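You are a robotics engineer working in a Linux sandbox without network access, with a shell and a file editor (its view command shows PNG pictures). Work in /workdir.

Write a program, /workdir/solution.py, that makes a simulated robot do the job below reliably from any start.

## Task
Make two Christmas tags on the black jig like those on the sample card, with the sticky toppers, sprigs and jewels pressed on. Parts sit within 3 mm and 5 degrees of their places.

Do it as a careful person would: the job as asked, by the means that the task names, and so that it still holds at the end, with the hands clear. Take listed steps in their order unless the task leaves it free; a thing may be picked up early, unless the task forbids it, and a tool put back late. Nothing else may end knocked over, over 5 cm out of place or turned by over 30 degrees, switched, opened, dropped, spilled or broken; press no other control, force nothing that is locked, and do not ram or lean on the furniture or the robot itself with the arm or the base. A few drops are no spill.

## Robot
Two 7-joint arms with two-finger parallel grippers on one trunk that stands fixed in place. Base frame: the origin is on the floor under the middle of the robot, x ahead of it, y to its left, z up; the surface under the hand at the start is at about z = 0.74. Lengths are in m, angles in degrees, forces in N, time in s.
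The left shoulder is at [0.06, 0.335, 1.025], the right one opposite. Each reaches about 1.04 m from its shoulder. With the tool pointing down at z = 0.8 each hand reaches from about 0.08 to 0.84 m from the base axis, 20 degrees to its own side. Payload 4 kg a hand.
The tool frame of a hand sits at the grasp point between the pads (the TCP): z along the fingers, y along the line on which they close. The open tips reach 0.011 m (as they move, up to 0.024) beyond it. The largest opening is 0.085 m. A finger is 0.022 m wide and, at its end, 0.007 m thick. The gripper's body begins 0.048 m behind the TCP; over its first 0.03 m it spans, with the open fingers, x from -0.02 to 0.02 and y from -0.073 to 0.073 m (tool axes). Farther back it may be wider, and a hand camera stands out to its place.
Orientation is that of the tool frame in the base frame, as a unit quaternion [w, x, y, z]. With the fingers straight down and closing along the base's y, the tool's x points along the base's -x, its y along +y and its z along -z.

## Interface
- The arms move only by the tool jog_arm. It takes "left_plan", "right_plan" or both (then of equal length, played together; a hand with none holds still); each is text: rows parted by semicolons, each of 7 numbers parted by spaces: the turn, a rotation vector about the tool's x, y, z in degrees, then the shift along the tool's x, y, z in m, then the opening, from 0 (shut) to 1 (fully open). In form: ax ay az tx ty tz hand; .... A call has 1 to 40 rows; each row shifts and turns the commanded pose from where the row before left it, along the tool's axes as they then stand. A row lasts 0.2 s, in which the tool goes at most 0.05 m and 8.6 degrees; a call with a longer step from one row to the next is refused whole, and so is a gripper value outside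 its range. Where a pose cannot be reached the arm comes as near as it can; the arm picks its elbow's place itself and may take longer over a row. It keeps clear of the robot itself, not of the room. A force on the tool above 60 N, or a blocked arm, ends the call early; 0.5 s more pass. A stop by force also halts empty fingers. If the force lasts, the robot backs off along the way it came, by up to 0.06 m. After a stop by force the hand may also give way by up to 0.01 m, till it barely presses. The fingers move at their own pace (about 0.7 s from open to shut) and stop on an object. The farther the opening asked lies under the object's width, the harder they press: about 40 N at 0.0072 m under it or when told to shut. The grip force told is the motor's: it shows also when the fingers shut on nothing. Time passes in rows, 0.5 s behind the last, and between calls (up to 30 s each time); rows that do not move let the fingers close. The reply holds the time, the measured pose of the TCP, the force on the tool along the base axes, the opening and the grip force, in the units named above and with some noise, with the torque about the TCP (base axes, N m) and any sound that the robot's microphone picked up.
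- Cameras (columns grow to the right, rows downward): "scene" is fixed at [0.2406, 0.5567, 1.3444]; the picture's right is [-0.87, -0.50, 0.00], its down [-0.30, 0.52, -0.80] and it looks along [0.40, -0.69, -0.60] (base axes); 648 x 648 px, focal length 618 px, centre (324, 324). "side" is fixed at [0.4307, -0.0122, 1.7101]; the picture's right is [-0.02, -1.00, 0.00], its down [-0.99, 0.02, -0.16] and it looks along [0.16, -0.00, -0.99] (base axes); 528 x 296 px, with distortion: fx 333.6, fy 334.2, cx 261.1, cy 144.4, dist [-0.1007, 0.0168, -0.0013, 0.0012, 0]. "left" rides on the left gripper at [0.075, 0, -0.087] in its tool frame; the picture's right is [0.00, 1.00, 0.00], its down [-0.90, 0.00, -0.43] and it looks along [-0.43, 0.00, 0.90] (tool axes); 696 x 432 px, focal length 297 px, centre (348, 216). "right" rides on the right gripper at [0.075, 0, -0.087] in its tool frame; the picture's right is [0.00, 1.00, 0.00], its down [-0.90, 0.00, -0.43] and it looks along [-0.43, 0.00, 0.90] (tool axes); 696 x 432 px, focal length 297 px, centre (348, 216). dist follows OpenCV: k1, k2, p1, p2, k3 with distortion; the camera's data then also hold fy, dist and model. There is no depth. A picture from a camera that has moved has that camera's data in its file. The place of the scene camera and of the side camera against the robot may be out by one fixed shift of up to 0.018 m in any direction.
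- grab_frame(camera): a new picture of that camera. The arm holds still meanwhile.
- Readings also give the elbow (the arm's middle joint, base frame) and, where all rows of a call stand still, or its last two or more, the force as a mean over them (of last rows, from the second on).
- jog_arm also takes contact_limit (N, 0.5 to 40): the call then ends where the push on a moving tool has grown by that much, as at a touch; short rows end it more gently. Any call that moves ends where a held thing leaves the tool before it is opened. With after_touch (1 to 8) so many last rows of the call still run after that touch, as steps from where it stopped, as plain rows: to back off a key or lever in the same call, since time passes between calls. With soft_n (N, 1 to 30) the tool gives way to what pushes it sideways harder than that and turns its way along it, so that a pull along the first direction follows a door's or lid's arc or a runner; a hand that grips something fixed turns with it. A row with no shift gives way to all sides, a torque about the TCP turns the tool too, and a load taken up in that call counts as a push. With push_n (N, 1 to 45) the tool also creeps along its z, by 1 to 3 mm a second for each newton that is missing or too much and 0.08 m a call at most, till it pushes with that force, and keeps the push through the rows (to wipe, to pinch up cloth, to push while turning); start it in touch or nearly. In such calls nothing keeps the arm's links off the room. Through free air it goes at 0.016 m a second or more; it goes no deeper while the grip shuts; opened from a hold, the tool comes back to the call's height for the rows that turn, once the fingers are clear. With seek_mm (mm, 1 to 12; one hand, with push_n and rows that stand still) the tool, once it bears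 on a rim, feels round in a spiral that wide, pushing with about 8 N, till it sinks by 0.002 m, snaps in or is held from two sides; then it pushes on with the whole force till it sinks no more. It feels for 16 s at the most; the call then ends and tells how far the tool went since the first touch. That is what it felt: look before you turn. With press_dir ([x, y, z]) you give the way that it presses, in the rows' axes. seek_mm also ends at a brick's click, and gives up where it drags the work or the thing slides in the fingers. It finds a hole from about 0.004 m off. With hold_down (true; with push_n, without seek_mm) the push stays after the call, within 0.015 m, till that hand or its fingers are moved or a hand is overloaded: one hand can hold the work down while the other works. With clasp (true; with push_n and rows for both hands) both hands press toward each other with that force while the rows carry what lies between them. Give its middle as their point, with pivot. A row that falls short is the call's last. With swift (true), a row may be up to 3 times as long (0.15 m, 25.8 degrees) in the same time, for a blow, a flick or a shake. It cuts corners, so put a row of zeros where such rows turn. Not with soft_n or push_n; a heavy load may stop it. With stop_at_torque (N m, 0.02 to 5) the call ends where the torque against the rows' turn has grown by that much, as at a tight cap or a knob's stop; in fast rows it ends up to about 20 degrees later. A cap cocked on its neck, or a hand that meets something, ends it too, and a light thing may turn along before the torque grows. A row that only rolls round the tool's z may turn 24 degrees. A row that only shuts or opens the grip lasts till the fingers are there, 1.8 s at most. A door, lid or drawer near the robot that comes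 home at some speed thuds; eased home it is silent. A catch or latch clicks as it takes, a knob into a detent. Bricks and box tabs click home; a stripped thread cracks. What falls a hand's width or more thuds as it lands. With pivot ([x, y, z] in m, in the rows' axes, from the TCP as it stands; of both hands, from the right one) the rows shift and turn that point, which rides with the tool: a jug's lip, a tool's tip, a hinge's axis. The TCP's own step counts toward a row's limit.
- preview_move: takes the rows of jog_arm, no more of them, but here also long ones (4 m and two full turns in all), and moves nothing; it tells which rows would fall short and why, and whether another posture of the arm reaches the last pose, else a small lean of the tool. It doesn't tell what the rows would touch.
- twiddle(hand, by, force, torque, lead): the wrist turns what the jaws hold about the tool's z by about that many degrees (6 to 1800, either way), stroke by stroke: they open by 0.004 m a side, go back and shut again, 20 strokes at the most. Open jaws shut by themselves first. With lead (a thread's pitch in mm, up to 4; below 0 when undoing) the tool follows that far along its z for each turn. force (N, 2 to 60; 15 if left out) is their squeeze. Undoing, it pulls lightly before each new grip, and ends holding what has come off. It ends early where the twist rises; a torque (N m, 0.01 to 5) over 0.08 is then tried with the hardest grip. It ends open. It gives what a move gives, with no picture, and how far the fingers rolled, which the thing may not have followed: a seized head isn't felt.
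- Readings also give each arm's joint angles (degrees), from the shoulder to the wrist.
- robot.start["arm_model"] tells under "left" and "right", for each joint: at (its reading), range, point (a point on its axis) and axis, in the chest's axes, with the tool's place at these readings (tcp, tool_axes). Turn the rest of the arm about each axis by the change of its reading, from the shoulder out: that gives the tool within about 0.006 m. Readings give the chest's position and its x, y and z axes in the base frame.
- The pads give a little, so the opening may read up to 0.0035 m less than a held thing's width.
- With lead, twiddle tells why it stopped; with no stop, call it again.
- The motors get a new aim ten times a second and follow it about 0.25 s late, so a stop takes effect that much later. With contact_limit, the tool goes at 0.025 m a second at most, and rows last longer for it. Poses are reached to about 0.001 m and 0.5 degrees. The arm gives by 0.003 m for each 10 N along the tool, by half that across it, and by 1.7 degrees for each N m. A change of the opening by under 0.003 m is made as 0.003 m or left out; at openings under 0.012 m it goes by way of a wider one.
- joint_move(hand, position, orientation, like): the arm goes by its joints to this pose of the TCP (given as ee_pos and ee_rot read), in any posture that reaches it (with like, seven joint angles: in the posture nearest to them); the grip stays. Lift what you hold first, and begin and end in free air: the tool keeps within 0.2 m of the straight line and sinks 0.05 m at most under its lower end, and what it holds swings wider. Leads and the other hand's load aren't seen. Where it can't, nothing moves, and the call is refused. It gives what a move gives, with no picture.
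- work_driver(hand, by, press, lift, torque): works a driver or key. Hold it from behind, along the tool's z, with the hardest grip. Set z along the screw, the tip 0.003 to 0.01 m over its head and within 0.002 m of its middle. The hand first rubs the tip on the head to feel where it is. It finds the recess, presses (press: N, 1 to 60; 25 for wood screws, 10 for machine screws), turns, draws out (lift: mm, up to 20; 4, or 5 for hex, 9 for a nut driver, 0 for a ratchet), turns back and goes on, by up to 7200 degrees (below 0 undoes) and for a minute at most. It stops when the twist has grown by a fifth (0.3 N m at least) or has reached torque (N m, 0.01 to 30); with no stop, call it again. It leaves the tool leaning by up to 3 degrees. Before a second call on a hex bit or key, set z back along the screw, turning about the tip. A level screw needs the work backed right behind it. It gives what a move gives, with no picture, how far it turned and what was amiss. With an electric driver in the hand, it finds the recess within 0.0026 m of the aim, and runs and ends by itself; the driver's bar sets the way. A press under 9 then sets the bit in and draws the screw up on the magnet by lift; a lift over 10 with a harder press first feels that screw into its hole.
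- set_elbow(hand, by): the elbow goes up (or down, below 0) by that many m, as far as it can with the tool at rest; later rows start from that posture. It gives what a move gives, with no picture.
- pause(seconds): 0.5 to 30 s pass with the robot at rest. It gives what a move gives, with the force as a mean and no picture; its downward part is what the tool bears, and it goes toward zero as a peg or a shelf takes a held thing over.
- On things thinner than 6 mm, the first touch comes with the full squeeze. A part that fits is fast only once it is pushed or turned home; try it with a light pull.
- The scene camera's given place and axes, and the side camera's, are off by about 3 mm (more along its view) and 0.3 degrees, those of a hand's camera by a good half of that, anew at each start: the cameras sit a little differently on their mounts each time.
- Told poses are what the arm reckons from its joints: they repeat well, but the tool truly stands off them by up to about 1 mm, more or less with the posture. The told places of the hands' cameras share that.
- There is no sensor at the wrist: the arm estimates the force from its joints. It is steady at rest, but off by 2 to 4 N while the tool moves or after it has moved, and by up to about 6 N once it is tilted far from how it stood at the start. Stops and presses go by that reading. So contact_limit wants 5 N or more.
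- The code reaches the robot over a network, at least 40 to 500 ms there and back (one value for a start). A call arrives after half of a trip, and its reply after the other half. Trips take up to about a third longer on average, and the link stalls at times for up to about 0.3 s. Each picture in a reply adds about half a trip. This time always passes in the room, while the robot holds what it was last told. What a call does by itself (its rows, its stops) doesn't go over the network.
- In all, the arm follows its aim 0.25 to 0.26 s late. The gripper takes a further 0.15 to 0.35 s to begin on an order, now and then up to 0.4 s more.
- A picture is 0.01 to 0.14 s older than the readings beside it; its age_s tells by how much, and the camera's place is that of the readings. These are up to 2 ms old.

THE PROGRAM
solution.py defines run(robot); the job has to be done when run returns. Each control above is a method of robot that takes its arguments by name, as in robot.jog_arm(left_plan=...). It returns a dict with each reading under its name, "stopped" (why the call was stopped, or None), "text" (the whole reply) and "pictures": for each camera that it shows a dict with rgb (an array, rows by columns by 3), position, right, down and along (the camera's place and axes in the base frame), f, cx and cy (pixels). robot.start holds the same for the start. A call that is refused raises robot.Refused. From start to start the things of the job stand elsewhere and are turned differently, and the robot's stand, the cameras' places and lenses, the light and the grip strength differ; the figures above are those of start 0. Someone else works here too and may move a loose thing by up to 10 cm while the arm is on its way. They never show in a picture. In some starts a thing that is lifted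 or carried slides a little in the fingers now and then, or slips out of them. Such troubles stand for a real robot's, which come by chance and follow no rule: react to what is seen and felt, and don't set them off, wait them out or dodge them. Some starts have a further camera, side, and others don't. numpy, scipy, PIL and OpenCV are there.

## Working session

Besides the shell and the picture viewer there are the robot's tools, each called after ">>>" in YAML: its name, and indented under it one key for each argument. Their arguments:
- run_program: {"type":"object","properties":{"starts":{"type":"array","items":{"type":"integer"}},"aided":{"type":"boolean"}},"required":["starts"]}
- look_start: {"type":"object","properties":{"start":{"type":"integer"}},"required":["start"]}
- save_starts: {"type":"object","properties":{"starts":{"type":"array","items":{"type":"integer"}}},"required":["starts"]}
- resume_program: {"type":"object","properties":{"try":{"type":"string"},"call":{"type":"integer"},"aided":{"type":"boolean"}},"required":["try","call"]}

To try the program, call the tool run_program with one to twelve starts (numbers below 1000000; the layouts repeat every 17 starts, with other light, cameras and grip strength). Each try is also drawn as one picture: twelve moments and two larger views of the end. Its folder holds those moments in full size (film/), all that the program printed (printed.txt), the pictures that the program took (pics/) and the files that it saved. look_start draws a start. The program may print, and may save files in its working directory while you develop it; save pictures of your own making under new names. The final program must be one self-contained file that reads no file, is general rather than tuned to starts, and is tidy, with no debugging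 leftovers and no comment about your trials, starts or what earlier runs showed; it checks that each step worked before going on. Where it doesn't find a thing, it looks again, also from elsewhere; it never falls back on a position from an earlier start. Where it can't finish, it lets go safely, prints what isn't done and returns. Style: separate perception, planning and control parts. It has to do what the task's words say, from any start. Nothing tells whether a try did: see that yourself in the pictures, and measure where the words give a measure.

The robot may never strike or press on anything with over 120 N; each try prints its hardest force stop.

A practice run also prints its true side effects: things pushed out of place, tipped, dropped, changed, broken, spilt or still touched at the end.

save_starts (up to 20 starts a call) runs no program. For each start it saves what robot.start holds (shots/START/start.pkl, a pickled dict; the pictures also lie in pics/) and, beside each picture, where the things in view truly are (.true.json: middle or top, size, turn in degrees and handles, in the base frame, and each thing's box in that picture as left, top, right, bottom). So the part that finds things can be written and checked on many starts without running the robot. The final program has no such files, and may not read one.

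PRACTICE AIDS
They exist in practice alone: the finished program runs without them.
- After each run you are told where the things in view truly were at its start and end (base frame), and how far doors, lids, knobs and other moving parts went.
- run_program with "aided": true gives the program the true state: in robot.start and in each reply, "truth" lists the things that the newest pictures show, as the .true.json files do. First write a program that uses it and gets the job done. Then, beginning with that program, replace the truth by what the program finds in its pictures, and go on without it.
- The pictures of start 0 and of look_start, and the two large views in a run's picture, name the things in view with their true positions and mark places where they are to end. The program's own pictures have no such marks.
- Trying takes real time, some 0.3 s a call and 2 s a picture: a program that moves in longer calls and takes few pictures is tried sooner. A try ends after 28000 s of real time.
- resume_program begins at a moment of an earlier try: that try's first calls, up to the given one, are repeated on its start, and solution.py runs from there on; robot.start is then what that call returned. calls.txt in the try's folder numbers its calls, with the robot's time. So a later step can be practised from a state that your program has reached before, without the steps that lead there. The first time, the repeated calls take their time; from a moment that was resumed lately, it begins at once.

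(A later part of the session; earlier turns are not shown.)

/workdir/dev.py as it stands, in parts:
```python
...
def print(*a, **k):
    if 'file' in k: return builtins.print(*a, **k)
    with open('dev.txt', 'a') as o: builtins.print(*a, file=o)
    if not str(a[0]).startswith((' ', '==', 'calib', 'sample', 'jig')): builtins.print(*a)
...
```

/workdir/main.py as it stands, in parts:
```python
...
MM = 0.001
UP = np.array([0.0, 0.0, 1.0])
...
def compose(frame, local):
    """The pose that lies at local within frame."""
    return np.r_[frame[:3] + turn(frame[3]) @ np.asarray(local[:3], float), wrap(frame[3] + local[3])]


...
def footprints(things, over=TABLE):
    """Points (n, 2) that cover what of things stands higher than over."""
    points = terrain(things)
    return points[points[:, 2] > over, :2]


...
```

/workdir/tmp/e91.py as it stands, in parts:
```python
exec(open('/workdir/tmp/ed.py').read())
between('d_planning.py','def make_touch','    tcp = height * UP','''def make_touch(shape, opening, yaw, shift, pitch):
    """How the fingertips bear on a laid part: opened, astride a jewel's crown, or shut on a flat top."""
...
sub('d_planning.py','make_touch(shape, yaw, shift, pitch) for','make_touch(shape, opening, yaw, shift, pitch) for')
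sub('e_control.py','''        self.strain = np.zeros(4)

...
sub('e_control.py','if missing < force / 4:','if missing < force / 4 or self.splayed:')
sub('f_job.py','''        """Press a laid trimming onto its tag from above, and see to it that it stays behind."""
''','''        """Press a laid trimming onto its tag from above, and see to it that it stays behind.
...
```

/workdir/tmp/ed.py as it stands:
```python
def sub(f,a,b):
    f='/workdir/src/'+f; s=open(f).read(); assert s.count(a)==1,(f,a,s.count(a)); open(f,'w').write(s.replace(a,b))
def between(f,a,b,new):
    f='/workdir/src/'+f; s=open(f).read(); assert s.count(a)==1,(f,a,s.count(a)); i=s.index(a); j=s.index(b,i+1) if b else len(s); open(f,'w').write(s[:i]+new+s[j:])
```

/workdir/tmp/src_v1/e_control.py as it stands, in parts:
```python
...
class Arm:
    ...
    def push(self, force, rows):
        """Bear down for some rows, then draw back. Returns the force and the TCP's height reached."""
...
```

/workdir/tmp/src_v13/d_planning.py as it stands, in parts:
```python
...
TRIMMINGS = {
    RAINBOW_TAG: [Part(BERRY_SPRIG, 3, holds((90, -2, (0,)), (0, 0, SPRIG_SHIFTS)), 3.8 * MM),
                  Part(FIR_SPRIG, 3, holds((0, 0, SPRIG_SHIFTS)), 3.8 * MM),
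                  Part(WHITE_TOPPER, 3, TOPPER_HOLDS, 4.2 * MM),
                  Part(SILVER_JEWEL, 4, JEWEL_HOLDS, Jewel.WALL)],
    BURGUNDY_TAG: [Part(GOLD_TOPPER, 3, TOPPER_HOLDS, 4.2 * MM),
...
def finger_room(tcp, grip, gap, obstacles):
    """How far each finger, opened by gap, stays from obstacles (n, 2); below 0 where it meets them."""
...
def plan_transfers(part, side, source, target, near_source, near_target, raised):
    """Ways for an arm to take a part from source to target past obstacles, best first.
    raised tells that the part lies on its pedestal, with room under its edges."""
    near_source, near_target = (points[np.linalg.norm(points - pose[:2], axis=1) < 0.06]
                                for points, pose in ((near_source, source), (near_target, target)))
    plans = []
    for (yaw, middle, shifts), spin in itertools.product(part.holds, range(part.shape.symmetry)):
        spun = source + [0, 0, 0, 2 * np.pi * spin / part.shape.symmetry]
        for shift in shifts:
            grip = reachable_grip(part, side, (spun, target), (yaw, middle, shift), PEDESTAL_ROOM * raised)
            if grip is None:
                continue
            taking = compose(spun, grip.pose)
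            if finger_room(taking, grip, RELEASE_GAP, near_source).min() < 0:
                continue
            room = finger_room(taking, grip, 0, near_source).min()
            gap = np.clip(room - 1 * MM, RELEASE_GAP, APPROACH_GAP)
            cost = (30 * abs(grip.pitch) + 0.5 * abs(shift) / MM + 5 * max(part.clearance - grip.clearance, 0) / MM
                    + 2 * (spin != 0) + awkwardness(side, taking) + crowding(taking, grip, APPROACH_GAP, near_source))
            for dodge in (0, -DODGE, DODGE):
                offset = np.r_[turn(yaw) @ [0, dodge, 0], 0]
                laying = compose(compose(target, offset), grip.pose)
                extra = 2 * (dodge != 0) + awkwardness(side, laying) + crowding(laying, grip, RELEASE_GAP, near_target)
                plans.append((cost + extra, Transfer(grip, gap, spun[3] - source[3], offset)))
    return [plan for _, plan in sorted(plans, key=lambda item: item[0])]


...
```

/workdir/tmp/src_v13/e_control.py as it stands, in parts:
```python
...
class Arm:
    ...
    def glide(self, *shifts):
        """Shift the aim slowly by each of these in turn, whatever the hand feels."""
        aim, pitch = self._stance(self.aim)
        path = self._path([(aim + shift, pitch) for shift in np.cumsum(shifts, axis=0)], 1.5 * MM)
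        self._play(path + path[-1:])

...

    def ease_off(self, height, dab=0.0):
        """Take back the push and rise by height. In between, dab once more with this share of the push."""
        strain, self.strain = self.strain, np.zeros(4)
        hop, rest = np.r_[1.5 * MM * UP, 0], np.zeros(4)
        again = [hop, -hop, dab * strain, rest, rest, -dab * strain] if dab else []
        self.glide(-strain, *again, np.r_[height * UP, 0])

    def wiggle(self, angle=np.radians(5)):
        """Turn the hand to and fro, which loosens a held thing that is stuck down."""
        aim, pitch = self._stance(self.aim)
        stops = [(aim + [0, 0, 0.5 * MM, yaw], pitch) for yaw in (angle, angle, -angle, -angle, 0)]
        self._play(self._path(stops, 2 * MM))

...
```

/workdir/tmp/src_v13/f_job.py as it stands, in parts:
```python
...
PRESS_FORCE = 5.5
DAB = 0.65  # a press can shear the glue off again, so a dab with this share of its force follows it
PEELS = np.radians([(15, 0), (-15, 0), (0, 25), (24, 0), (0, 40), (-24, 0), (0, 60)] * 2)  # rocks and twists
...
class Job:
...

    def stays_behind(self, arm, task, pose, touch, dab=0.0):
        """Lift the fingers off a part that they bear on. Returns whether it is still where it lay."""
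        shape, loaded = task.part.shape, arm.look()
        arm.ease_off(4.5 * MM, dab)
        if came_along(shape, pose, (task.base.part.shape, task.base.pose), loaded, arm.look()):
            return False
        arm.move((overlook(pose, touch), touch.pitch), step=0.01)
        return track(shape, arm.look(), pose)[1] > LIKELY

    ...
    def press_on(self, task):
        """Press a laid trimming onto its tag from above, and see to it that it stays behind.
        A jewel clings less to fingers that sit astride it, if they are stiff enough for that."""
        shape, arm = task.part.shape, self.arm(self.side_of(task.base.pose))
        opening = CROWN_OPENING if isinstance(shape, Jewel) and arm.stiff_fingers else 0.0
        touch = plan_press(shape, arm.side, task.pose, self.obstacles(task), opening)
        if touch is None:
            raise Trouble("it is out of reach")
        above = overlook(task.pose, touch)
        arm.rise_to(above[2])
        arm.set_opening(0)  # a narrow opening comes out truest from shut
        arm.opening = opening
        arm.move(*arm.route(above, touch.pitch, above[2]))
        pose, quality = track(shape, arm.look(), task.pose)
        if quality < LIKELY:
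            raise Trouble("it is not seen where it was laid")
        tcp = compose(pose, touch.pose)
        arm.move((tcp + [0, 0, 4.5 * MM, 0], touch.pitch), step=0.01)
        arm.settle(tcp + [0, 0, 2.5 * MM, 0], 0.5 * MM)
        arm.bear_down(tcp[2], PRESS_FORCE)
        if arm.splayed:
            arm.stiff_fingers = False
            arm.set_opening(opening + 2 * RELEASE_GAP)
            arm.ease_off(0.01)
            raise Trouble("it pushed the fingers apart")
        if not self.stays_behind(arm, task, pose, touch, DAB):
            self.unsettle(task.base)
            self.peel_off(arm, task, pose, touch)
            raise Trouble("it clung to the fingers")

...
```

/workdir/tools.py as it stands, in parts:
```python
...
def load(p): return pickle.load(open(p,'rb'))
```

```bash
cd /workdir && cat > tmp/e111.py <<'EOF'
from ed import *
sub('f_job.py','DAB = 0.65  # a press can shear the glue off again, so a dab with this share of its force follows it','DABS = (0.65, 0.45, 0.25)  # a press can shear the glue off again, so dabs with these shares of its force follow it')
sub('f_job.py','touch, dab=0.0):','touch, dabs=()):')
sub('f_job.py','arm.ease_off(4.5 * MM, dab)','arm.ease_off(4.5 * MM, dabs)')
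sub('f_job.py','touch, DAB):','touch, DABS):')
between('e_control.py','    def ease_off(','    def wiggle(','''    def ease_off(self, height, dabs=()):
        """Take back the push and rise by height. In between, dab with each of these shares of the push."""
        strain, self.strain = self.strain, np.zeros(4)
        hop, rest = np.r_[1.5 * MM * UP, 0], np.zeros(4)
        again = [shift for dab in dabs for shift in (hop, -hop, dab * strain, rest, rest, -dab * strain)]
        self.glide(-strain, *again, np.r_[height * UP, 0])

''')
sub('d_planning.py','+ 2 * (spin != 0) +','+ 5 * (spin != 0) +')
EOF
(cd tmp && python3 e111.py) && ./build.sh && awk 'length>120' src/*.py; cat > tmp/spin.py <<'EOF'
import sys; sys.path[:0]=['/workdir','/workdir/tmp']
import numpy as np, main as N, solution_v13 as O
L={66:((.625,.075),(.55,.222,-6),[(.792,-.079),(.738,-.085),(.683,-.09)],6),67:((.625,-.075),(.64,.085,1),[(.751,-.223),(.697,-.226),(.642,-.229)],3),
72:((.575,-.125),(.597,.012,-3),[(.664,-.293),(.61,-.282),(.556,-.271)],-11),73:((.525,.025),(.523,.16,6),[(.641,-.126),(.586,-.131),(.532,-.136)],5),81:((.675,-.075),(.671,.073,-2),[(.744,-.241),(.689,-.239),(.634,-.237)],-2),78:((.575,.075),(.664,.217,0),[(.759,-.105),(.705,-.097),(.65,-.088)],-9)}
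for s,(j,sj,gj,gy) in L.items():
  for M in (O,N):
    jig=np.r_[j,.74,0]; out=[]
    P=lambda side,x,y,a=0: M.compose(jig,[x*1e-3,side*.043+y*1e-3,.018,np.radians(a)])
    def go(part,side,src,tgt,laid):
        ob=M.footprints([(M.JIG,jig),*laid],M.TABLE+M.PAD_TOP+.001)
        p=M.plan_transfers(part,side,src,tgt,np.empty((0,2)),ob,True)[0]
        lay=M.compose(M.compose(tgt,p.offset),p.grip.pose)
        out.append('spin %3.0f yaw %4.0f pitch %2.0f room %.1f'%(np.degrees(p.spin),np.degrees(lay[3]),np.degrees(p.grip.pitch),1e3*M.finger_room(lay,p.grip,M.RELEASE_GAP,ob).min()))
    go(M.TRIMMINGS[M.RAINBOW_TAG][3],1,np.r_[sj[:2],.762,np.radians(sj[2])],P(1,-30.8,-18),[(M.BERRY_SPRIG,P(1,-40.8,8.3)),(M.WHITE_TOPPER,P(1,-4.2,0))])
    for t in ((31.2,14.1),(-29,-17.2),(-40.9,6.1)):
        go(M.TRIMMINGS[M.BURGUNDY_TAG][1],-1,np.r_[gj[0],.762,np.radians(gy)],P(-1,*t),[(M.GOLD_TOPPER,P(-1,-4.2,.3))])
    print(s,M.__name__[:4],' | '.join(out))
EOF
./py tmp/spin.py
```

```text
66 solu spin 252 yaw  126 pitch  0 room 0.7 | spin  36 yaw  -36 pitch 12 room 3.0 | spin 324 yaw   27 pitch 12 room 3.1 | spin   0 yaw    9 pitch 12 room 2.6
66 main spin   0 yaw  126 pitch  0 room 0.7 | spin   0 yaw   -9 pitch 12 room 2.2 | spin   0 yaw    9 pitch 12 room 2.8 | spin   0 yaw    9 pitch 12 room 2.6
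67 solu spin 216 yaw  126 pitch  0 room 0.7 | spin   0 yaw  -18 pitch  0 room 2.6 | spin 324 yaw   18 pitch  0 room 3.4 | spin   0 yaw    0 pitch  0 room 4.5
67 main spin   0 yaw  126 pitch  0 room 0.7 | spin   0 yaw  -18 pitch  0 room 2.6 | spin   0 yaw    9 pitch  0 room 2.7 | spin   0 yaw    0 pitch  0 room 4.5
72 solu spin 252 yaw  126 pitch  0 room 0.7 | spin   0 yaw  -18 pitch  0 room 2.6 | spin   0 yaw    9 pitch  0 room 2.7 | spin   0 yaw    9 pitch  0 room 4.0
72 main spin   0 yaw  126 pitch  0 room 0.7 | spin   0 yaw  -18 pitch  0 room 2.6 | spin   0 yaw    9 pitch  0 room 2.7 | spin   0 yaw    9 pitch  0 room 4.0
73 solu spin 216 yaw  126 pitch  0 room 0.7 | spin   0 yaw  -18 pitch  0 room 2.6 | spin   0 yaw   18 pitch  0 room 3.4 | spin   0 yaw    9 pitch  0 room 4.0
73 main spin   0 yaw  126 pitch  0 room 0.7 | spin   0 yaw  -18 pitch  0 room 2.6 | spin   0 yaw   18 pitch  0 room 3.4 | spin   0 yaw    9 pitch  0 room 4.0
81 solu spin 252 yaw  126 pitch  0 room 0.7 | spin   0 yaw  -18 pitch  0 room 2.6 | spin   0 yaw    9 pitch  0 room 2.7 | spin   0 yaw    9 pitch  0 room 4.0
81 main spin   0 yaw  126 pitch  0 room 0.7 | spin   0 yaw  -18 pitch  0 room 2.6 | spin   0 yaw    9 pitch  0 room 2.7 | spin   0 yaw    9 pitch  0 room 4.0
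78 solu spin 252 yaw  126 pitch  0 room 0.7 | spin   0 yaw   -9 pitch  6 room 2.3 | spin   0 yaw   27 pitch  6 room 2.8 | spin   0 yaw   18 pitch  6 room 3.4
78 main spin   0 yaw  126 pitch  0 room 0.7 | spin   0 yaw   -9 pitch  6 room 2.3 | spin   0 yaw   27 pitch  6 room 2.8 | spin   0 yaw   18 pitch  6 room 3.4
```

>>> run_program:
  starts: [83,86,88,91,93,94,97,99,106,115]

```text
start 83: the program ran to its end; ended at 751 s after 447 calls; force stops 0; side effects: none; picture: runs/111_start83/film.png
truly, at the start (base frame, m): thick rainbow tag middle [0.632, 0.286, 0.763], turned -96.0 degrees; white joy topper middle [0.48, 0.27, 0.765], turned -96.0 degrees; fir sprig middle [0.66, 0.211, 0.765], turned -96.0 degrees; berry sprig middle [0.605, 0.216, 0.765], turned -96.0 degrees; silver jewel middle [0.55, 0.222, 0.765], turned -96.0 degrees; thick burgundy tag middle [0.765, -0.155, 0.763], turned -84.0 degrees; gold joy topper middle [0.612, -0.138, 0.765], turned -84.0 degrees; gold jewel middle [0.792, -0.079, 0.765], turned -84.0 degrees; gold jewel middle [0.738, -0.085, 0.765], turned -84.0 degrees; gold jewel middle [0.683, -0.09, 0.765], turned -84.0 degrees; rainbow trimmings board middle [0.564, 0.261, 0.751], turned -96.0 degrees; red album page middle [0.609, 0.43, 0.757], turned -90.0 degrees; letter s block middle [0.595, -0.24, 0.752], turned -85.0 degrees; letter r block middle [0.595, -0.305, 0.752], turned -88.0 degrees; gold album cover middle [0.695, 0.43, 0.757], turned -90.0 degrees; letter x block middle [0.675, -0.24, 0.752], turned -93.0 degrees
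truly, at the end (base frame, m): thick rainbow tag middle [0.624, 0.119, 0.757], turned -90.0 degrees; white joy topper middle [0.62, 0.119, 0.761], turned -90.0 degrees; fir sprig middle [0.655, 0.122, 0.761], turned -83.0 degrees; berry sprig middle [0.583, 0.128, 0.76], turned -91.0 degrees; silver jewel middle [0.592, 0.101, 0.761], turned -90.0 degrees; thick burgundy tag middle [0.624, 0.032, 0.757], turned -89.0 degrees; gold joy topper middle [0.621, 0.031, 0.761], turned -89.0 degrees; gold jewel middle [0.583, 0.037, 0.761], turned -90.0 degrees; gold jewel middle [0.596, 0.014, 0.761], turned -89.0 degrees; gold jewel middle [0.656, 0.047, 0.761], turned -88.0 degrees; red album page middle [0.609, 0.43, 0.757], turned -90.0 degrees; letter r block middle [0.595, -0.305, 0.752], turned -88.0 degrees; rainbow trimmings board middle [0.564, 0.261, 0.751], turned -96.0 degrees; letter s block middle [0.595, -0.24, 0.752], turned -85.0 degrees; type holder middle [0.655, -0.43, 0.748], turned -90.0 degrees; red wedge middle [0.675, -0.305, 0.75], turned -90.0 degrees
Both tags are made.

start 86: the program ran to its end; ended at 849 s after 511 calls; force stops 0; side effects: none; picture: runs/111_start86/film.png
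truly, at the start (base frame, m): thick rainbow tag middle [0.689, 0.242, 0.763], turned -90.0 degrees; white joy topper middle [0.539, 0.209, 0.765], turned -90.0 degrees; fir sprig middle [0.724, 0.171, 0.765], turned -90.0 degrees; berry sprig middle [0.669, 0.17, 0.765], turned -90.0 degrees; silver jewel middle [0.614, 0.169, 0.765], turned -90.0 degrees; thick burgundy tag middle [0.719, -0.196, 0.763], turned -81.0 degrees; gold joy topper middle [0.565, -0.188, 0.765], turned -81.0 degrees; gold jewel middle [0.741, -0.118, 0.765], turned -81.0 degrees; gold jewel middle [0.687, -0.127, 0.765], turned -81.0 degrees; gold jewel middle [0.633, -0.136, 0.765], turned -81.0 degrees; red album page middle [0.609, 0.38, 0.757], turned -90.0 degrees; rainbow trimmings board middle [0.624, 0.209, 0.751], turned -90.0 degrees; letter s block middle [0.595, -0.29, 0.752], turned -85.0 degrees; burgundy trimmings board middle [0.649, -0.174, 0.751], turned -81.0 degrees; letter r block middle [0.595, -0.355, 0.752], turned -88.0 degrees; letter x block middle [0.675, -0.29, 0.752], turned -93.0 degrees
truly, at the end (base frame, m): thick rainbow tag middle [0.624, 0.069, 0.757], turned -90.0 degrees; white joy topper middle [0.62, 0.069, 0.761], turned -90.0 degrees; fir sprig middle [0.655, 0.072, 0.76], turned -82.0 degrees; berry sprig middle [0.583, 0.077, 0.76], turned -90.0 degrees; silver jewel middle [0.596, 0.049, 0.761], turned -95.0 degrees; thick burgundy tag middle [0.624, -0.019, 0.757], turned -90.0 degrees; gold joy topper middle [0.621, -0.018, 0.76], turned -90.0 degrees; gold jewel middle [0.596, -0.036, 0.761], turned -89.0 degrees; gold jewel middle [0.581, -0.013, 0.761], turned -89.0 degrees; gold jewel middle [0.656, -0.004, 0.761], turned -89.0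 degrees; letter r block middle [0.595, -0.355, 0.752], turned -88.0 degrees; red album page middle [0.609, 0.38, 0.757], turned -90.0 degrees; letter s block middle [0.595, -0.29, 0.752], turned -85.0 degrees; red wedge middle [0.675, -0.355, 0.75], turned -90.0 degrees; type holder middle [0.655, -0.48, 0.748], turned -90.0 degrees; gold album cover middle [0.695, 0.38, 0.757], turned -90.0 degrees
gold topper on the burgundy tag: it is not in its place
silver jewel on the rainbow tag: it clung to the fingers
Both tags are made.

start 88: the program ran to its end; ended at 776 s after 433 calls; force stops 0; side effects: none; picture: runs/111_start88/film.png
truly, at the start (base frame, m): thick rainbow tag middle [0.726, 0.254, 0.763], turned -86.0 degrees; white joy topper middle [0.579, 0.211, 0.765], turned -86.0 degrees; fir sprig middle [0.766, 0.184, 0.765], turned -86.0 degrees; berry sprig middle [0.711, 0.18, 0.765], turned -86.0 degrees; silver jewel middle [0.656, 0.176, 0.765], turned -86.0 degrees; thick burgundy tag middle [0.793, -0.192, 0.763], turned -85.0 degrees; gold joy topper middle [0.641, -0.172, 0.765], turned -85.0 degrees; gold jewel middle [0.821, -0.116, 0.765], turned -85.0 degrees; gold jewel middle [0.767, -0.121, 0.765], turned -85.0 degrees; gold jewel middle [0.712, -0.126, 0.765], turned -85.0 degrees; letter s block middle [0.595, -0.29, 0.752], turned -85.0 degrees; burgundy trimmings board middle [0.725, -0.165, 0.751], turned -85.0 degrees; letter x block middle [0.675, -0.29, 0.752], turned -93.0 degrees; letter r block middle [0.595, -0.355, 0.752], turned -88.0 degrees; red wedge middle [0.675, -0.355, 0.75], turned -90.0 degrees; letter e block middle [0.755, -0.29, 0.752], turned -95.0 degrees
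truly, at the end (base frame, m): thick rainbow tag middle [0.624, 0.069, 0.757], turned -90.0 degrees; white joy topper middle [0.62, 0.068, 0.761], turned -90.0 degrees; fir sprig middle [0.655, 0.072, 0.76], turned -82.0 degrees; berry sprig middle [0.583, 0.077, 0.761], turned -90.0 degrees; silver jewel middle [0.592, 0.05, 0.761], turned -90.0 degrees; thick burgundy tag middle [0.624, -0.018, 0.757], turned -89.0 degrees; gold joy topper middle [0.62, -0.018, 0.761], turned -89.0 degrees; gold jewel middle [0.656, -0.003, 0.761], turned -123.0 degrees; gold jewel middle [0.584, -0.012, 0.761], turned -90.0 degrees; gold jewel middle [0.596, -0.035, 0.761], turned -88.0 degrees; letter r block middle [0.595, -0.355, 0.752], turned -88.0 degrees; red album page middle [0.609, 0.38, 0.757], turned -90.0 degrees; letter s block middle [0.595, -0.29, 0.752], turned -85.0 degrees; type holder middle [0.655, -0.48, 0.748], turned -90.0 degrees; gold album cover middle [0.695, 0.38, 0.757], turned -90.0 degrees; letter x block middle [0.675, -0.29, 0.752], turned -93.0 degrees
Both tags are made.

start 91: the program ran to its end; ended at 889 s after 515 calls; force stops 0; side effects: none; picture: runs/111_start91/film.png
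truly, at the start (base frame, m): thick rainbow tag middle [0.741, 0.203, 0.763], turned -93.0 degrees; white joy topper middle [0.59, 0.177, 0.765], turned -93.0 degrees; fir sprig middle [0.773, 0.129, 0.765], turned -93.0 degrees; berry sprig middle [0.718, 0.131, 0.765], turned -93.0 degrees; silver jewel middle [0.663, 0.133, 0.765], turned -93.0 degrees; thick burgundy tag middle [0.739, -0.259, 0.763], turned -88.0 degrees; gold joy topper middle [0.588, -0.232, 0.765], turned -88.0 degrees; gold jewel middle [0.771, -0.185, 0.765], turned -88.0 degrees; gold jewel middle [0.716, -0.187, 0.765], turned -88.0 degrees; gold jewel middle [0.661, -0.189, 0.765], turned -88.0 degrees; red album page middle [0.559, 0.33, 0.757], turned -90.0 degrees; letter s block middle [0.545, -0.34, 0.752], turned -85.0 degrees; gold album cover middle [0.645, 0.33, 0.757], turned -90.0 degrees; rainbow trimmings board middle [0.675, 0.173, 0.751], turned -93.0 degrees; burgundy trimmings board middle [0.673, -0.229, 0.751], turned -88.0 degrees; page rest middle [0.645, 0.33, 0.748], turned -90.0 degrees
truly, at the end (base frame, m): thick rainbow tag middle [0.574, 0.019, 0.757], turned -90.0 degrees; white joy topper middle [0.57, 0.018, 0.76], turned -91.0 degrees; fir sprig middle [0.605, 0.022, 0.76], turned -83.0 degrees; berry sprig middle [0.532, 0.028, 0.76], turned -90.0 degrees; silver jewel middle [0.542, -0.001, 0.761], turned -91.0 degrees; thick burgundy tag middle [0.574, -0.068, 0.757], turned -90.0 degrees; gold joy topper middle [0.57, -0.068, 0.761], turned -90.0 degrees; gold jewel middle [0.533, -0.062, 0.761], turned -89.0 degrees; gold jewel middle [0.605, -0.053, 0.761], turned -88.0 degrees; gold jewel middle [0.546, -0.085, 0.761], turned -89.0 degrees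; letter r block middle [0.545, -0.405, 0.752], turned -88.0 degrees; letter s block middle [0.545, -0.34, 0.752], turned -85.0 degrees; red album page middle [0.559, 0.33, 0.757], turned -90.0 degrees; red wedge middle [0.625, -0.405, 0.75], turned -90.0 degrees; letter x block middle [0.625, -0.34, 0.752], turned -93.0 degrees; gold album cover middle [0.645, 0.33, 0.757], turned -90.0 degrees
berry sprig on the rainbow tag: it clung to the fingers
Both tags are made.

start 93: the program ran to its end; ended at 987 s after 555 calls; force stops 0; side effects: none; picture: runs/111_start93/film.png
truly, at the start (base frame, m): thick rainbow tag middle [0.713, 0.131, 0.763], turned -93.0 degrees; white joy topper middle [0.562, 0.105, 0.765], turned -93.0 degrees; fir sprig middle [0.745, 0.058, 0.765], turned -93.0 degrees; berry sprig middle [0.69, 0.059, 0.765], turned -93.0 degrees; silver jewel middle [0.635, 0.062, 0.765], turned -93.0 degrees; thick burgundy tag middle [0.653, -0.301, 0.763], turned -95.0 degrees; gold joy topper middle [0.507, -0.254, 0.765], turned -95.0 degrees; gold jewel middle [0.695, -0.232, 0.765], turned -95.0 degrees; gold jewel middle [0.64, -0.227, 0.765], turned -95.0 degrees; gold jewel middle [0.586, -0.221, 0.765], turned -95.0 degrees; burgundy trimmings board middle [0.592, -0.262, 0.751], turned -95.0 degrees; letter s block middle [0.595, -0.39, 0.752], turned -85.0 degrees; red album page middle [0.609, 0.28, 0.757], turned -90.0 degrees; rainbow trimmings board middle [0.647, 0.101, 0.751], turned -93.0 degrees; letter r block middle [0.595, -0.455, 0.752], turned -88.0 degrees; letter x block middle [0.675, -0.39, 0.752], turned -93.0 degrees
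truly, at the end (base frame, m): thick rainbow tag middle [0.624, -0.031, 0.757], turned -90.0 degrees; white joy topper middle [0.62, -0.031, 0.76], turned -89.0 degrees; fir sprig middle [0.655, -0.028, 0.761], turned -82.0 degrees; berry sprig middle [0.583, -0.022, 0.761], turned -91.0 degrees; silver jewel middle [0.593, -0.05, 0.761], turned -89.0 degrees; thick burgundy tag middle [0.624, -0.118, 0.757], turned -90.0 degrees; gold joy topper middle [0.62, -0.118, 0.76], turned -90.0 degrees; gold jewel middle [0.596, -0.136, 0.761], turned -89.0 degrees; gold jewel middle [0.582, -0.112, 0.761], turned -89.0 degrees; gold jewel middle [0.655, -0.103, 0.761], turned -89.0 degrees; letter s block middle [0.595, -0.39, 0.752], turned -85.0 degrees; letter r block middle [0.595, -0.455, 0.752], turned -88.0 degrees; red album page middle [0.609, 0.28, 0.757], turned -90.0 degrees; burgundy trimmings board middle [0.592, -0.263, 0.751], turned -96.0 degrees; letter x block middle [0.675, -0.39, 0.752], turned -93.0 degrees; album back middle [0.655, 0.46, 0.751], turned -90.0 degrees
fir sprig on the rainbow tag: the fingers did not close on it
fir sprig on the rainbow tag: it had to be set straight first
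fir sprig on the rainbow tag: the fingers did not close on it
Both tags are made.

start 94: the program ran to its end; ended at 699 s after 439 calls; force stops 0; side effects: none; picture: runs/111_start94/film.png
truly, at the start (base frame, m): thick rainbow tag middle [0.596, 0.196, 0.763], turned -86.0 degrees; white joy topper middle [0.449, 0.152, 0.765], turned -86.0 degrees; fir sprig middle [0.636, 0.127, 0.765], turned -86.0 degrees; berry sprig middle [0.582, 0.122, 0.765], turned -86.0 degrees; silver jewel middle [0.527, 0.118, 0.765], turned -86.0 degrees; thick burgundy tag middle [0.638, -0.247, 0.763], turned -82.0 degrees; gold joy topper middle [0.485, -0.234, 0.765], turned -82.0 degrees; gold jewel middle [0.663, -0.17, 0.765], turned -82.0 degrees; gold jewel middle [0.609, -0.177, 0.765], turned -82.0 degrees; gold jewel middle [0.554, -0.185, 0.765], turned -82.0 degrees; burgundy trimmings board middle [0.569, -0.223, 0.751], turned -82.0 degrees; letter s block middle [0.545, -0.34, 0.752], turned -85.0 degrees; rainbow trimmings board middle [0.534, 0.158, 0.751], turned -86.0 degrees; red album page middle [0.559, 0.33, 0.757], turned -90.0 degrees; letter x block middle [0.625, -0.34, 0.752], turned -93.0 degrees; letter r block middle [0.545, -0.405, 0.752], turned -88.0 degrees
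truly, at the end (base frame, m): thick rainbow tag middle [0.574, 0.019, 0.757], turned -90.0 degrees; white joy topper middle [0.57, 0.019, 0.76], turned -90.0 degrees; fir sprig middle [0.605, 0.022, 0.76], turned -83.0 degrees; berry sprig middle [0.533, 0.028, 0.761], turned -90.0 degrees; silver jewel middle [0.543, 0.0, 0.761], turned -90.0 degrees; thick burgundy tag middle [0.574, -0.069, 0.757], turned -90.0 degrees; gold joy topper middle [0.571, -0.068, 0.761], turned -89.0 degrees; gold jewel middle [0.606, -0.055, 0.761], turned -88.0 degrees; gold jewel middle [0.545, -0.086, 0.761], turned -89.0 degrees; gold jewel middle [0.534, -0.063, 0.761], turned -90.0 degrees; letter r block middle [0.545, -0.405, 0.752], turned -88.0 degrees; letter s block middle [0.545, -0.34, 0.752], turned -85.0 degrees; red album page middle [0.559, 0.33, 0.757], turned -90.0 degrees; red wedge middle [0.625, -0.405, 0.75], turned -90.0 degrees; letter x block middle [0.625, -0.34, 0.752], turned -93.0 degrees; burgundy trimmings board middle [0.57, -0.225, 0.751], turned -83.0 degrees
Both tags are made.

start 97: the program ran to its end; ended at 1117 s after 600 calls; force stops 0; side effects: none; picture: runs/111_start97/film.png
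truly, at the start (base frame, m): thick rainbow tag middle [0.621, 0.181, 0.763], turned -89.0 degrees; white joy topper middle [0.471, 0.146, 0.765], turned -89.0 degrees; fir sprig middle [0.657, 0.11, 0.765], turned -89.0 degrees; berry sprig middle [0.602, 0.108, 0.765], turned -89.0 degrees; silver jewel middle [0.547, 0.107, 0.765], turned -89.0 degrees; thick burgundy tag middle [0.641, -0.265, 0.763], turned -95.0 degrees; gold joy topper middle [0.495, -0.219, 0.765], turned -95.0 degrees; gold jewel middle [0.683, -0.195, 0.765], turned -95.0 degrees; gold jewel middle [0.628, -0.191, 0.765], turned -95.0 degrees; gold jewel middle [0.573, -0.186, 0.765], turned -95.0 degrees; red album page middle [0.509, 0.33, 0.757], turned -90.0 degrees; rainbow trimmings board middle [0.556, 0.147, 0.751], turned -89.0 degrees; gold album cover middle [0.595, 0.33, 0.757], turned -90.0 degrees; page rest middle [0.595, 0.33, 0.748], turned -90.0 degrees; letter s block middle [0.495, -0.34, 0.752], turned -85.0 degrees; burgundy trimmings board middle [0.58, -0.227, 0.751], turned -95.0 degrees
truly, at the end (base frame, m): thick rainbow tag middle [0.524, 0.019, 0.757], turned -90.0 degrees; white joy topper middle [0.52, 0.019, 0.761], turned -90.0 degrees; fir sprig middle [0.555, 0.022, 0.76], turned -82.0 degrees; berry sprig middle [0.483, 0.028, 0.76], turned -90.0 degrees; silver jewel middle [0.493, 0.0, 0.761], turned -90.0 degrees; thick burgundy tag middle [0.524, -0.067, 0.757], turned -90.0 degrees; gold joy topper middle [0.521, -0.067, 0.761], turned -90.0 degrees; gold jewel middle [0.494, -0.084, 0.761], turned -22.0 degrees; gold jewel middle [0.483, -0.062, 0.761], turned -96.0 degrees; gold jewel middle [0.555, -0.052, 0.761], turned -84.0 degrees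; letter r block middle [0.495, -0.405, 0.752], turned -88.0 degrees; red album page middle [0.509, 0.33, 0.757], turned -90.0 degrees; letter s block middle [0.495, -0.34, 0.752], turned -85.0 degrees; red wedge middle [0.575, -0.405, 0.75], turned -90.0 degrees; letter x block middle [0.575, -0.34, 0.752], turned -93.0 degrees; gold album cover middle [0.595, 0.33, 0.757], turned -90.0 degrees
gold jewel on the burgundy tag: it slipped from the fingers
gold jewel on the burgundy tag: it slipped from the fingers
silver jewel on the rainbow tag: it pushed the fingers apart
fir sprig on the rainbow tag: it clung to the fingers
silver jewel on the rainbow tag: it clung to the fingers
Both tags are made.

start 99: the program ran to its end; ended at 666 s after 446 calls; force stops 0; side effects: none; picture: runs/111_start99/film.png
truly, at the start (base frame, m): thick rainbow tag middle [0.586, 0.147, 0.763], turned -86.0 degrees; white joy topper middle [0.438, 0.104, 0.765], turned -86.0 degrees; fir sprig middle [0.625, 0.077, 0.765], turned -86.0 degrees; berry sprig middle [0.571, 0.073, 0.765], turned -86.0 degrees; silver jewel middle [0.516, 0.069, 0.765], turned -86.0 degrees; thick burgundy tag middle [0.599, -0.316, 0.763], turned -102.0 degrees; gold joy topper middle [0.458, -0.254, 0.765], turned -102.0 degrees; gold jewel middle [0.648, -0.252, 0.765], turned -102.0 degrees; gold jewel middle [0.594, -0.241, 0.765], turned -102.0 degrees; gold jewel middle [0.54, -0.23, 0.765], turned -102.0 degrees; red album page middle [0.509, 0.28, 0.757], turned -90.0 degrees; gold album cover middle [0.595, 0.28, 0.757], turned -90.0 degrees; rainbow trimmings board middle [0.523, 0.11, 0.751], turned -86.0 degrees; page rest middle [0.595, 0.28, 0.748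], turned -90.0 degrees; burgundy trimmings board middle [0.542, -0.271, 0.751], turned -102.0 degrees; blue album page middle [0.681, 0.28, 0.757], turned -90.0 degrees
truly, at the end (base frame, m): thick rainbow tag middle [0.524, -0.031, 0.757], turned -90.0 degrees; white joy topper middle [0.52, -0.032, 0.76], turned -90.0 degrees; fir sprig middle [0.556, -0.028, 0.76], turned -82.0 degrees; berry sprig middle [0.483, -0.022, 0.76], turned -91.0 degrees; silver jewel middle [0.493, -0.049, 0.761], turned -90.0 degrees; thick burgundy tag middle [0.524, -0.118, 0.757], turned -90.0 degrees; gold joy topper middle [0.521, -0.118, 0.761], turned -90.0 degrees; gold jewel middle [0.496, -0.136, 0.761], turned -88.0 degrees; gold jewel middle [0.484, -0.112, 0.761], turned -89.0 degrees; gold jewel middle [0.555, -0.103, 0.761], turned -89.0 degrees; letter s block middle [0.495, -0.39, 0.752], turned -85.0 degrees; letter r block middle [0.495, -0.455, 0.752], turned -88.0 degrees; red album page middle [0.509, 0.28, 0.757], turned -90.0 degrees; letter x block middle [0.575, -0.39, 0.752], turned -93.0 degrees; burgundy trimmings board middle [0.542, -0.272, 0.751], turned -102.0 degrees; album back middle [0.555, 0.46, 0.751], turned -90.0 degrees
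Both tags are made.

start 106: the program ran to its end; ended at 2736 s after 1406 calls; force stops 0; side effects: none; picture: runs/111_start106/film.png
truly, at the start (base frame, m): thick rainbow tag middle [0.675, 0.081, 0.763], turned -93.0 degrees; white joy topper middle [0.523, 0.055, 0.765], turned -93.0 degrees; fir sprig middle [0.706, 0.008, 0.765], turned -93.0 degrees; berry sprig middle [0.652, 0.01, 0.765], turned -93.0 degrees; silver jewel middle [0.597, 0.012, 0.765], turned -93.0 degrees; thick burgundy tag middle [0.615, -0.358, 0.763], turned -101.0 degrees; gold joy topper middle [0.475, -0.296, 0.765], turned -101.0 degrees; gold jewel middle [0.664, -0.293, 0.765], turned -101.0 degrees; gold jewel middle [0.61, -0.282, 0.765], turned -101.0 degrees; gold jewel middle [0.556, -0.271, 0.765], turned -101.0 degrees; red album page middle [0.559, 0.23, 0.757], turned -90.0 degrees; rainbow trimmings board middle [0.608, 0.051, 0.751], turned -93.0 degrees; gold album cover middle [0.645, 0.23, 0.757], turned -90.0 degrees; page rest middle [0.645, 0.23, 0.748], turned -90.0 degrees; blue album page middle [0.731, 0.23, 0.757], turned -90.0 degrees; burgundy trimmings board middle [0.558, -0.313, 0.751], turned -101.0 degrees
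truly, at the end (base frame, m): thick rainbow tag middle [0.574, -0.081, 0.757], turned -90.0 degrees; white joy topper middle [0.571, -0.082, 0.76], turned -90.0 degrees; fir sprig middle [0.605, -0.077, 0.761], turned -82.0 degrees; berry sprig middle [0.533, -0.071, 0.76], turned -90.0 degrees; silver jewel middle [0.571, -0.069, 0.766], turned -103.0 degrees; thick burgundy tag middle [0.574, -0.168, 0.757], turned -89.0 degrees; gold joy topper middle [0.571, -0.168, 0.76], turned -89.0 degrees; gold jewel middle [0.605, -0.153, 0.761], turned -88.0 degrees; gold jewel middle [0.546, -0.185, 0.761], turned -89.0 degrees; gold jewel middle [0.533, -0.163, 0.761], turned -88.0 degrees; letter s block middle [0.545, -0.44, 0.752], turned -85.0 degrees; burgundy trimmings board middle [0.558, -0.313, 0.751], turned -102.0 degrees; letter r block middle [0.545, -0.505, 0.752], turned -88.0 degrees; red album page middle [0.559, 0.23, 0.757], turned -90.0 degrees; album back middle [0.605, 0.41, 0.751], turned -90.0 degrees; letter x block middle [0.625, -0.44, 0.752], turned -93.0 degrees
silver jewel on the rainbow tag: it slipped from the fingers
silver jewel on the rainbow tag: it was not found within reach
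silver jewel on the rainbow tag: it was not found within reach
silver jewel on the rainbow tag: it was not found within reach
white topper on the rainbow tag: it is not in its place
white topper on the rainbow tag: it clung to the fingers
white topper on the rainbow tag: it is not in its place
white topper on the rainbow tag: it would not go down in its place
white topper on the rainbow tag: its tag is not on the pins
white topper on the rainbow tag: it clung to the fingers
white topper on the rainbow tag: it clung to the fingers
white topper on the rainbow tag: it clung to the fingers
fir sprig on the rainbow tag: it is not in its place
white topper on the rainbow tag: its tag is not on the pins
Not done: silver jewel on the rainbow tag

start 115: the program ran to its end; ended at 943 s after 533 calls; force stops 0; side effects: none; picture: runs/111_start115/film.png
truly, at the start (base frame, m): thick rainbow tag middle [0.748, 0.144, 0.763], turned -92.0 degrees; white joy topper middle [0.597, 0.115, 0.765], turned -92.0 degrees; fir sprig middle [0.781, 0.071, 0.765], turned -92.0 degrees; berry sprig middle [0.726, 0.072, 0.765], turned -92.0 degrees; silver jewel middle [0.671, 0.073, 0.765], turned -92.0 degrees; thick burgundy tag middle [0.707, -0.312, 0.763], turned -92.0 degrees; gold joy topper middle [0.558, -0.274, 0.765], turned -92.0 degrees; gold jewel middle [0.744, -0.241, 0.765], turned -92.0 degrees; gold jewel middle [0.689, -0.239, 0.765], turned -92.0 degrees; gold jewel middle [0.634, -0.237, 0.765], turned -92.0 degrees; burgundy trimmings board middle [0.643, -0.277, 0.751], turned -92.0 degrees; letter s block middle [0.645, -0.39, 0.752], turned -85.0 degrees; rainbow trimmings board middle [0.682, 0.113, 0.751], turned -92.0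 degrees; red album page middle [0.659, 0.28, 0.757], turned -90.0 degrees; letter r block middle [0.645, -0.455, 0.752], turned -88.0 degrees; letter x block middle [0.725, -0.39, 0.752], turned -93.0 degrees
truly, at the end (base frame, m): thick rainbow tag middle [0.674, -0.031, 0.757], turned -90.0 degrees; white joy topper middle [0.67, -0.031, 0.761], turned -90.0 degrees; fir sprig middle [0.705, -0.028, 0.76], turned -81.0 degrees; berry sprig middle [0.633, -0.023, 0.761], turned -90.0 degrees; silver jewel middle [0.643, -0.05, 0.761], turned -90.0 degrees; thick burgundy tag middle [0.674, -0.118, 0.757], turned -90.0 degrees; gold joy topper middle [0.671, -0.119, 0.76], turned -90.0 degrees; gold jewel middle [0.706, -0.103, 0.761], turned -89.0 degrees; gold jewel middle [0.645, -0.136, 0.761], turned -89.0 degrees; gold jewel middle [0.634, -0.113, 0.761], turned -89.0 degrees; letter s block middle [0.645, -0.39, 0.752], turned -85.0 degrees; letter r block middle [0.645, -0.455, 0.752], turned -88.0 degrees; burgundy trimmings board middle [0.643, -0.278, 0.751], turned -92.0 degrees; red album page middle [0.659, 0.28, 0.757], turned -90.0 degrees; letter x block middle [0.725, -0.39, 0.752], turned -93.0 degrees; album back middle [0.705, 0.46, 0.751], turned -90.0 degrees
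silver jewel on the rainbow tag: it pushed the fingers apart
gold jewel on the burgundy tag: it pushed the fingers apart
gold jewel on the burgundy tag: it clung to the fingers
Both tags are made.
```

```bash
cd /workdir && cp -r src tmp/src_v14 && cp solution.py tmp/solution_v14.py && cat > tmp/seq.py <<'EOF'
import sys,glob,json,cv2,numpy as np
d,h,x,y,a,b,n=sys.argv[1],sys.argv[2],*map(float,sys.argv[3:5]),*map(int,sys.argv[5:8])
num=lambda p:int(p.split('/')[-1].split('_')[0]); tiles=[]
for f in sorted(glob.glob(f'runs/{d}/pics/*_{h}.png'),key=num):
    if not a<=num(f)<=b: continue
    c=json.load(open(f[:-3]+'json')); p=np.array(c['position'])
    if p[2]<.9 or np.hypot(p[0]-x,p[1]-y)>.11: continue
    X,Y=np.meshgrid(x-np.arange(-.06,.06,.0005),y-np.arange(-.04,.04,.0005),indexing='ij')
    P=np.dstack([X,Y,np.full_like(X,.763)])-p
    z=P@c['along']; u=c['cx']+c['f']*(P@c['right'])/z; v=c['cy']+c['f']*(P@c['down'])/z
    t=cv2.remap(cv2.imread(f),u.astype('f4'),v.astype('f4'),cv2.INTER_CUBIC)
    t=np.clip(t*(220/np.percentile(t,98)),0,255).astype('u1'); cv2.putText(t,str(num(f)),(2,14),0,.5,(0,255,255),1); tiles.append(t)
print(len(tiles)); tiles=tiles[:n]
while len(tiles)%10: tiles.append(tiles[0]*0)
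cv2.imwrite('tmp/seq.png',np.vstack([np.hstack(tiles[i:i+10]) for i in range(0,len(tiles),10)]))
EOF
./py tmp/seq.py 111_start106 left .574 -.081 300 900 30; sed -n '/def identify/,/def stand_aside/p' src/f_job.py
```

```text
101
    def identify(self, task, views, guess):
        """The task's part as it lies near guess, face up or down, and its pose with its tilts; or None."""
        for part in [task.part] + ([task.part.face_down()] if task.base else []):
            shape = part.shape
            pose = locate(shape, views, np.r_[guess[:2], LEVELS[1], 0],
                          lambda pose: self.may_be_loose(shape, views[0], pose[:4]) and self.is_clear(pose))
            if (pose is not None and np.median([shape.quality(view, pose) for view in views]) > SURE
                    and shape.shows_this_side(views, pose)):
                return part, pose
        return None

    def examine(self, arm, task, guess):
        """Look from all sides at a part that may have fallen. Returns its pose and a plan, or None."""
        views = [arm.look_from(np.r_[guess[0], guess[1] + arm.side * out, TABLE + 0.075, arm.side * yaw])
                 for out, yaw in CLOSE_STATIONS]
        found = self.identify(task, views, guess)
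        if found is None:
            return None
        part, pose = found
        board = self.find_board(arm.side)
        things = [(JIG, self.jig), (SAMPLE_CARD, self.card), (BOARDS[arm.side], board),
                  *self.settled_things(), *self.neighbours(views[0], part.shape, pose[:4])]
        pose = grounded(part.shape, pose, terrain(things))
        plan = self.plan_fallen(self.arm(arm.side), task, part, pose, board, things)
        return plan and (pose[:4], plan)

    def plan_fallen(self, arm, task, part, pose, board, things):
        """A transfer for a part that lies well. Else a rescue: of a trimming to the bare spot, and
        of a tag to its block, as its edges are too thin for a good grip on flat ground."""
        if is_level(pose) and part is task.part and (task.base or self.is_raised(pose) or self.is_on_jig(pose)):
            plan = self.plan(arm, task, pose[:4], things)
            if plan:
                return plan
        if task.base:
            spot = compose(self.jig, [*BARE_SPOT, pose[3]])
        else:
            spot = compose(board, [*MM * np.array(TAG_BLOCKS[arm.side]), PEDESTAL_TOP + 8 * MM, 0])
        plans = plan_rescues(part, arm.side, pose, spot, terrain(things), task.snags)
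        plan = self.first_in_reach(arm, plans, lambda plan: (pose, spot))
        if task.base is None and (plan is None or task.snags):
            return self.plan_drag(arm.side, part.shape, pose, board, things) or plan
        if plan and is_level(pose) and part is not task.part:
            plan.turn_over = plan.grip.pitch == 0 and np.hypot(*plan.grip.pose[:2]) < part.shape.radius / 2 + 2 * MM
        return plan

    def plan_drag(self, side, shape, pose, board, things):
        """Make room round a fallen tag: draw the board aside where the tag leans in the gap, else
        draw the tag off the jig's far end or onto the bare bench. None where none of that would help."""
        foot, (x, y) = spread(pose, shape.foot), relative(self.jig, pose)[:2]
        if BOARDS[side].spans(board, pose) or not JIG.spans(self.jig, foot, margin=0.03):
            return None
        if not is_level(pose) and BOARDS[side].spans(board, foot, margin=10 * MM) and self.board_drags[side] < 2:
            self.board_drags[side] += 1
            shape, pose = BOARDS[side], compose(board, BOARD_MIDDLE * [1, side, 1, 1])
            shifts = [(0, side * BOARD_DRAG)]
        elif BOARDS[side].spans(board, foot, margin=-3 * MM):
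            return None
        elif not is_level(pose) and 0 < x < PAST_THE_JIG - 10 * MM:  # a guide pin bars the other way
            shifts = [(PAST_THE_JIG - x, 0)]
        else:
            shifts = [(BARE_SPOT[0] - x, 0), (0, -0.3 * y)]
        touch = plan_press(shape, side, pose[:4], footprints(things, pose[2] + shape.height))
        legs = [np.r_[turn(self.jig[3]) @ [*shift, 0], 0] for shift in shifts]
        return touch and Drag(touch, 0, start=pose[:4], legs=legs)

    def stand_aside(self, arm, plan, pose):
```

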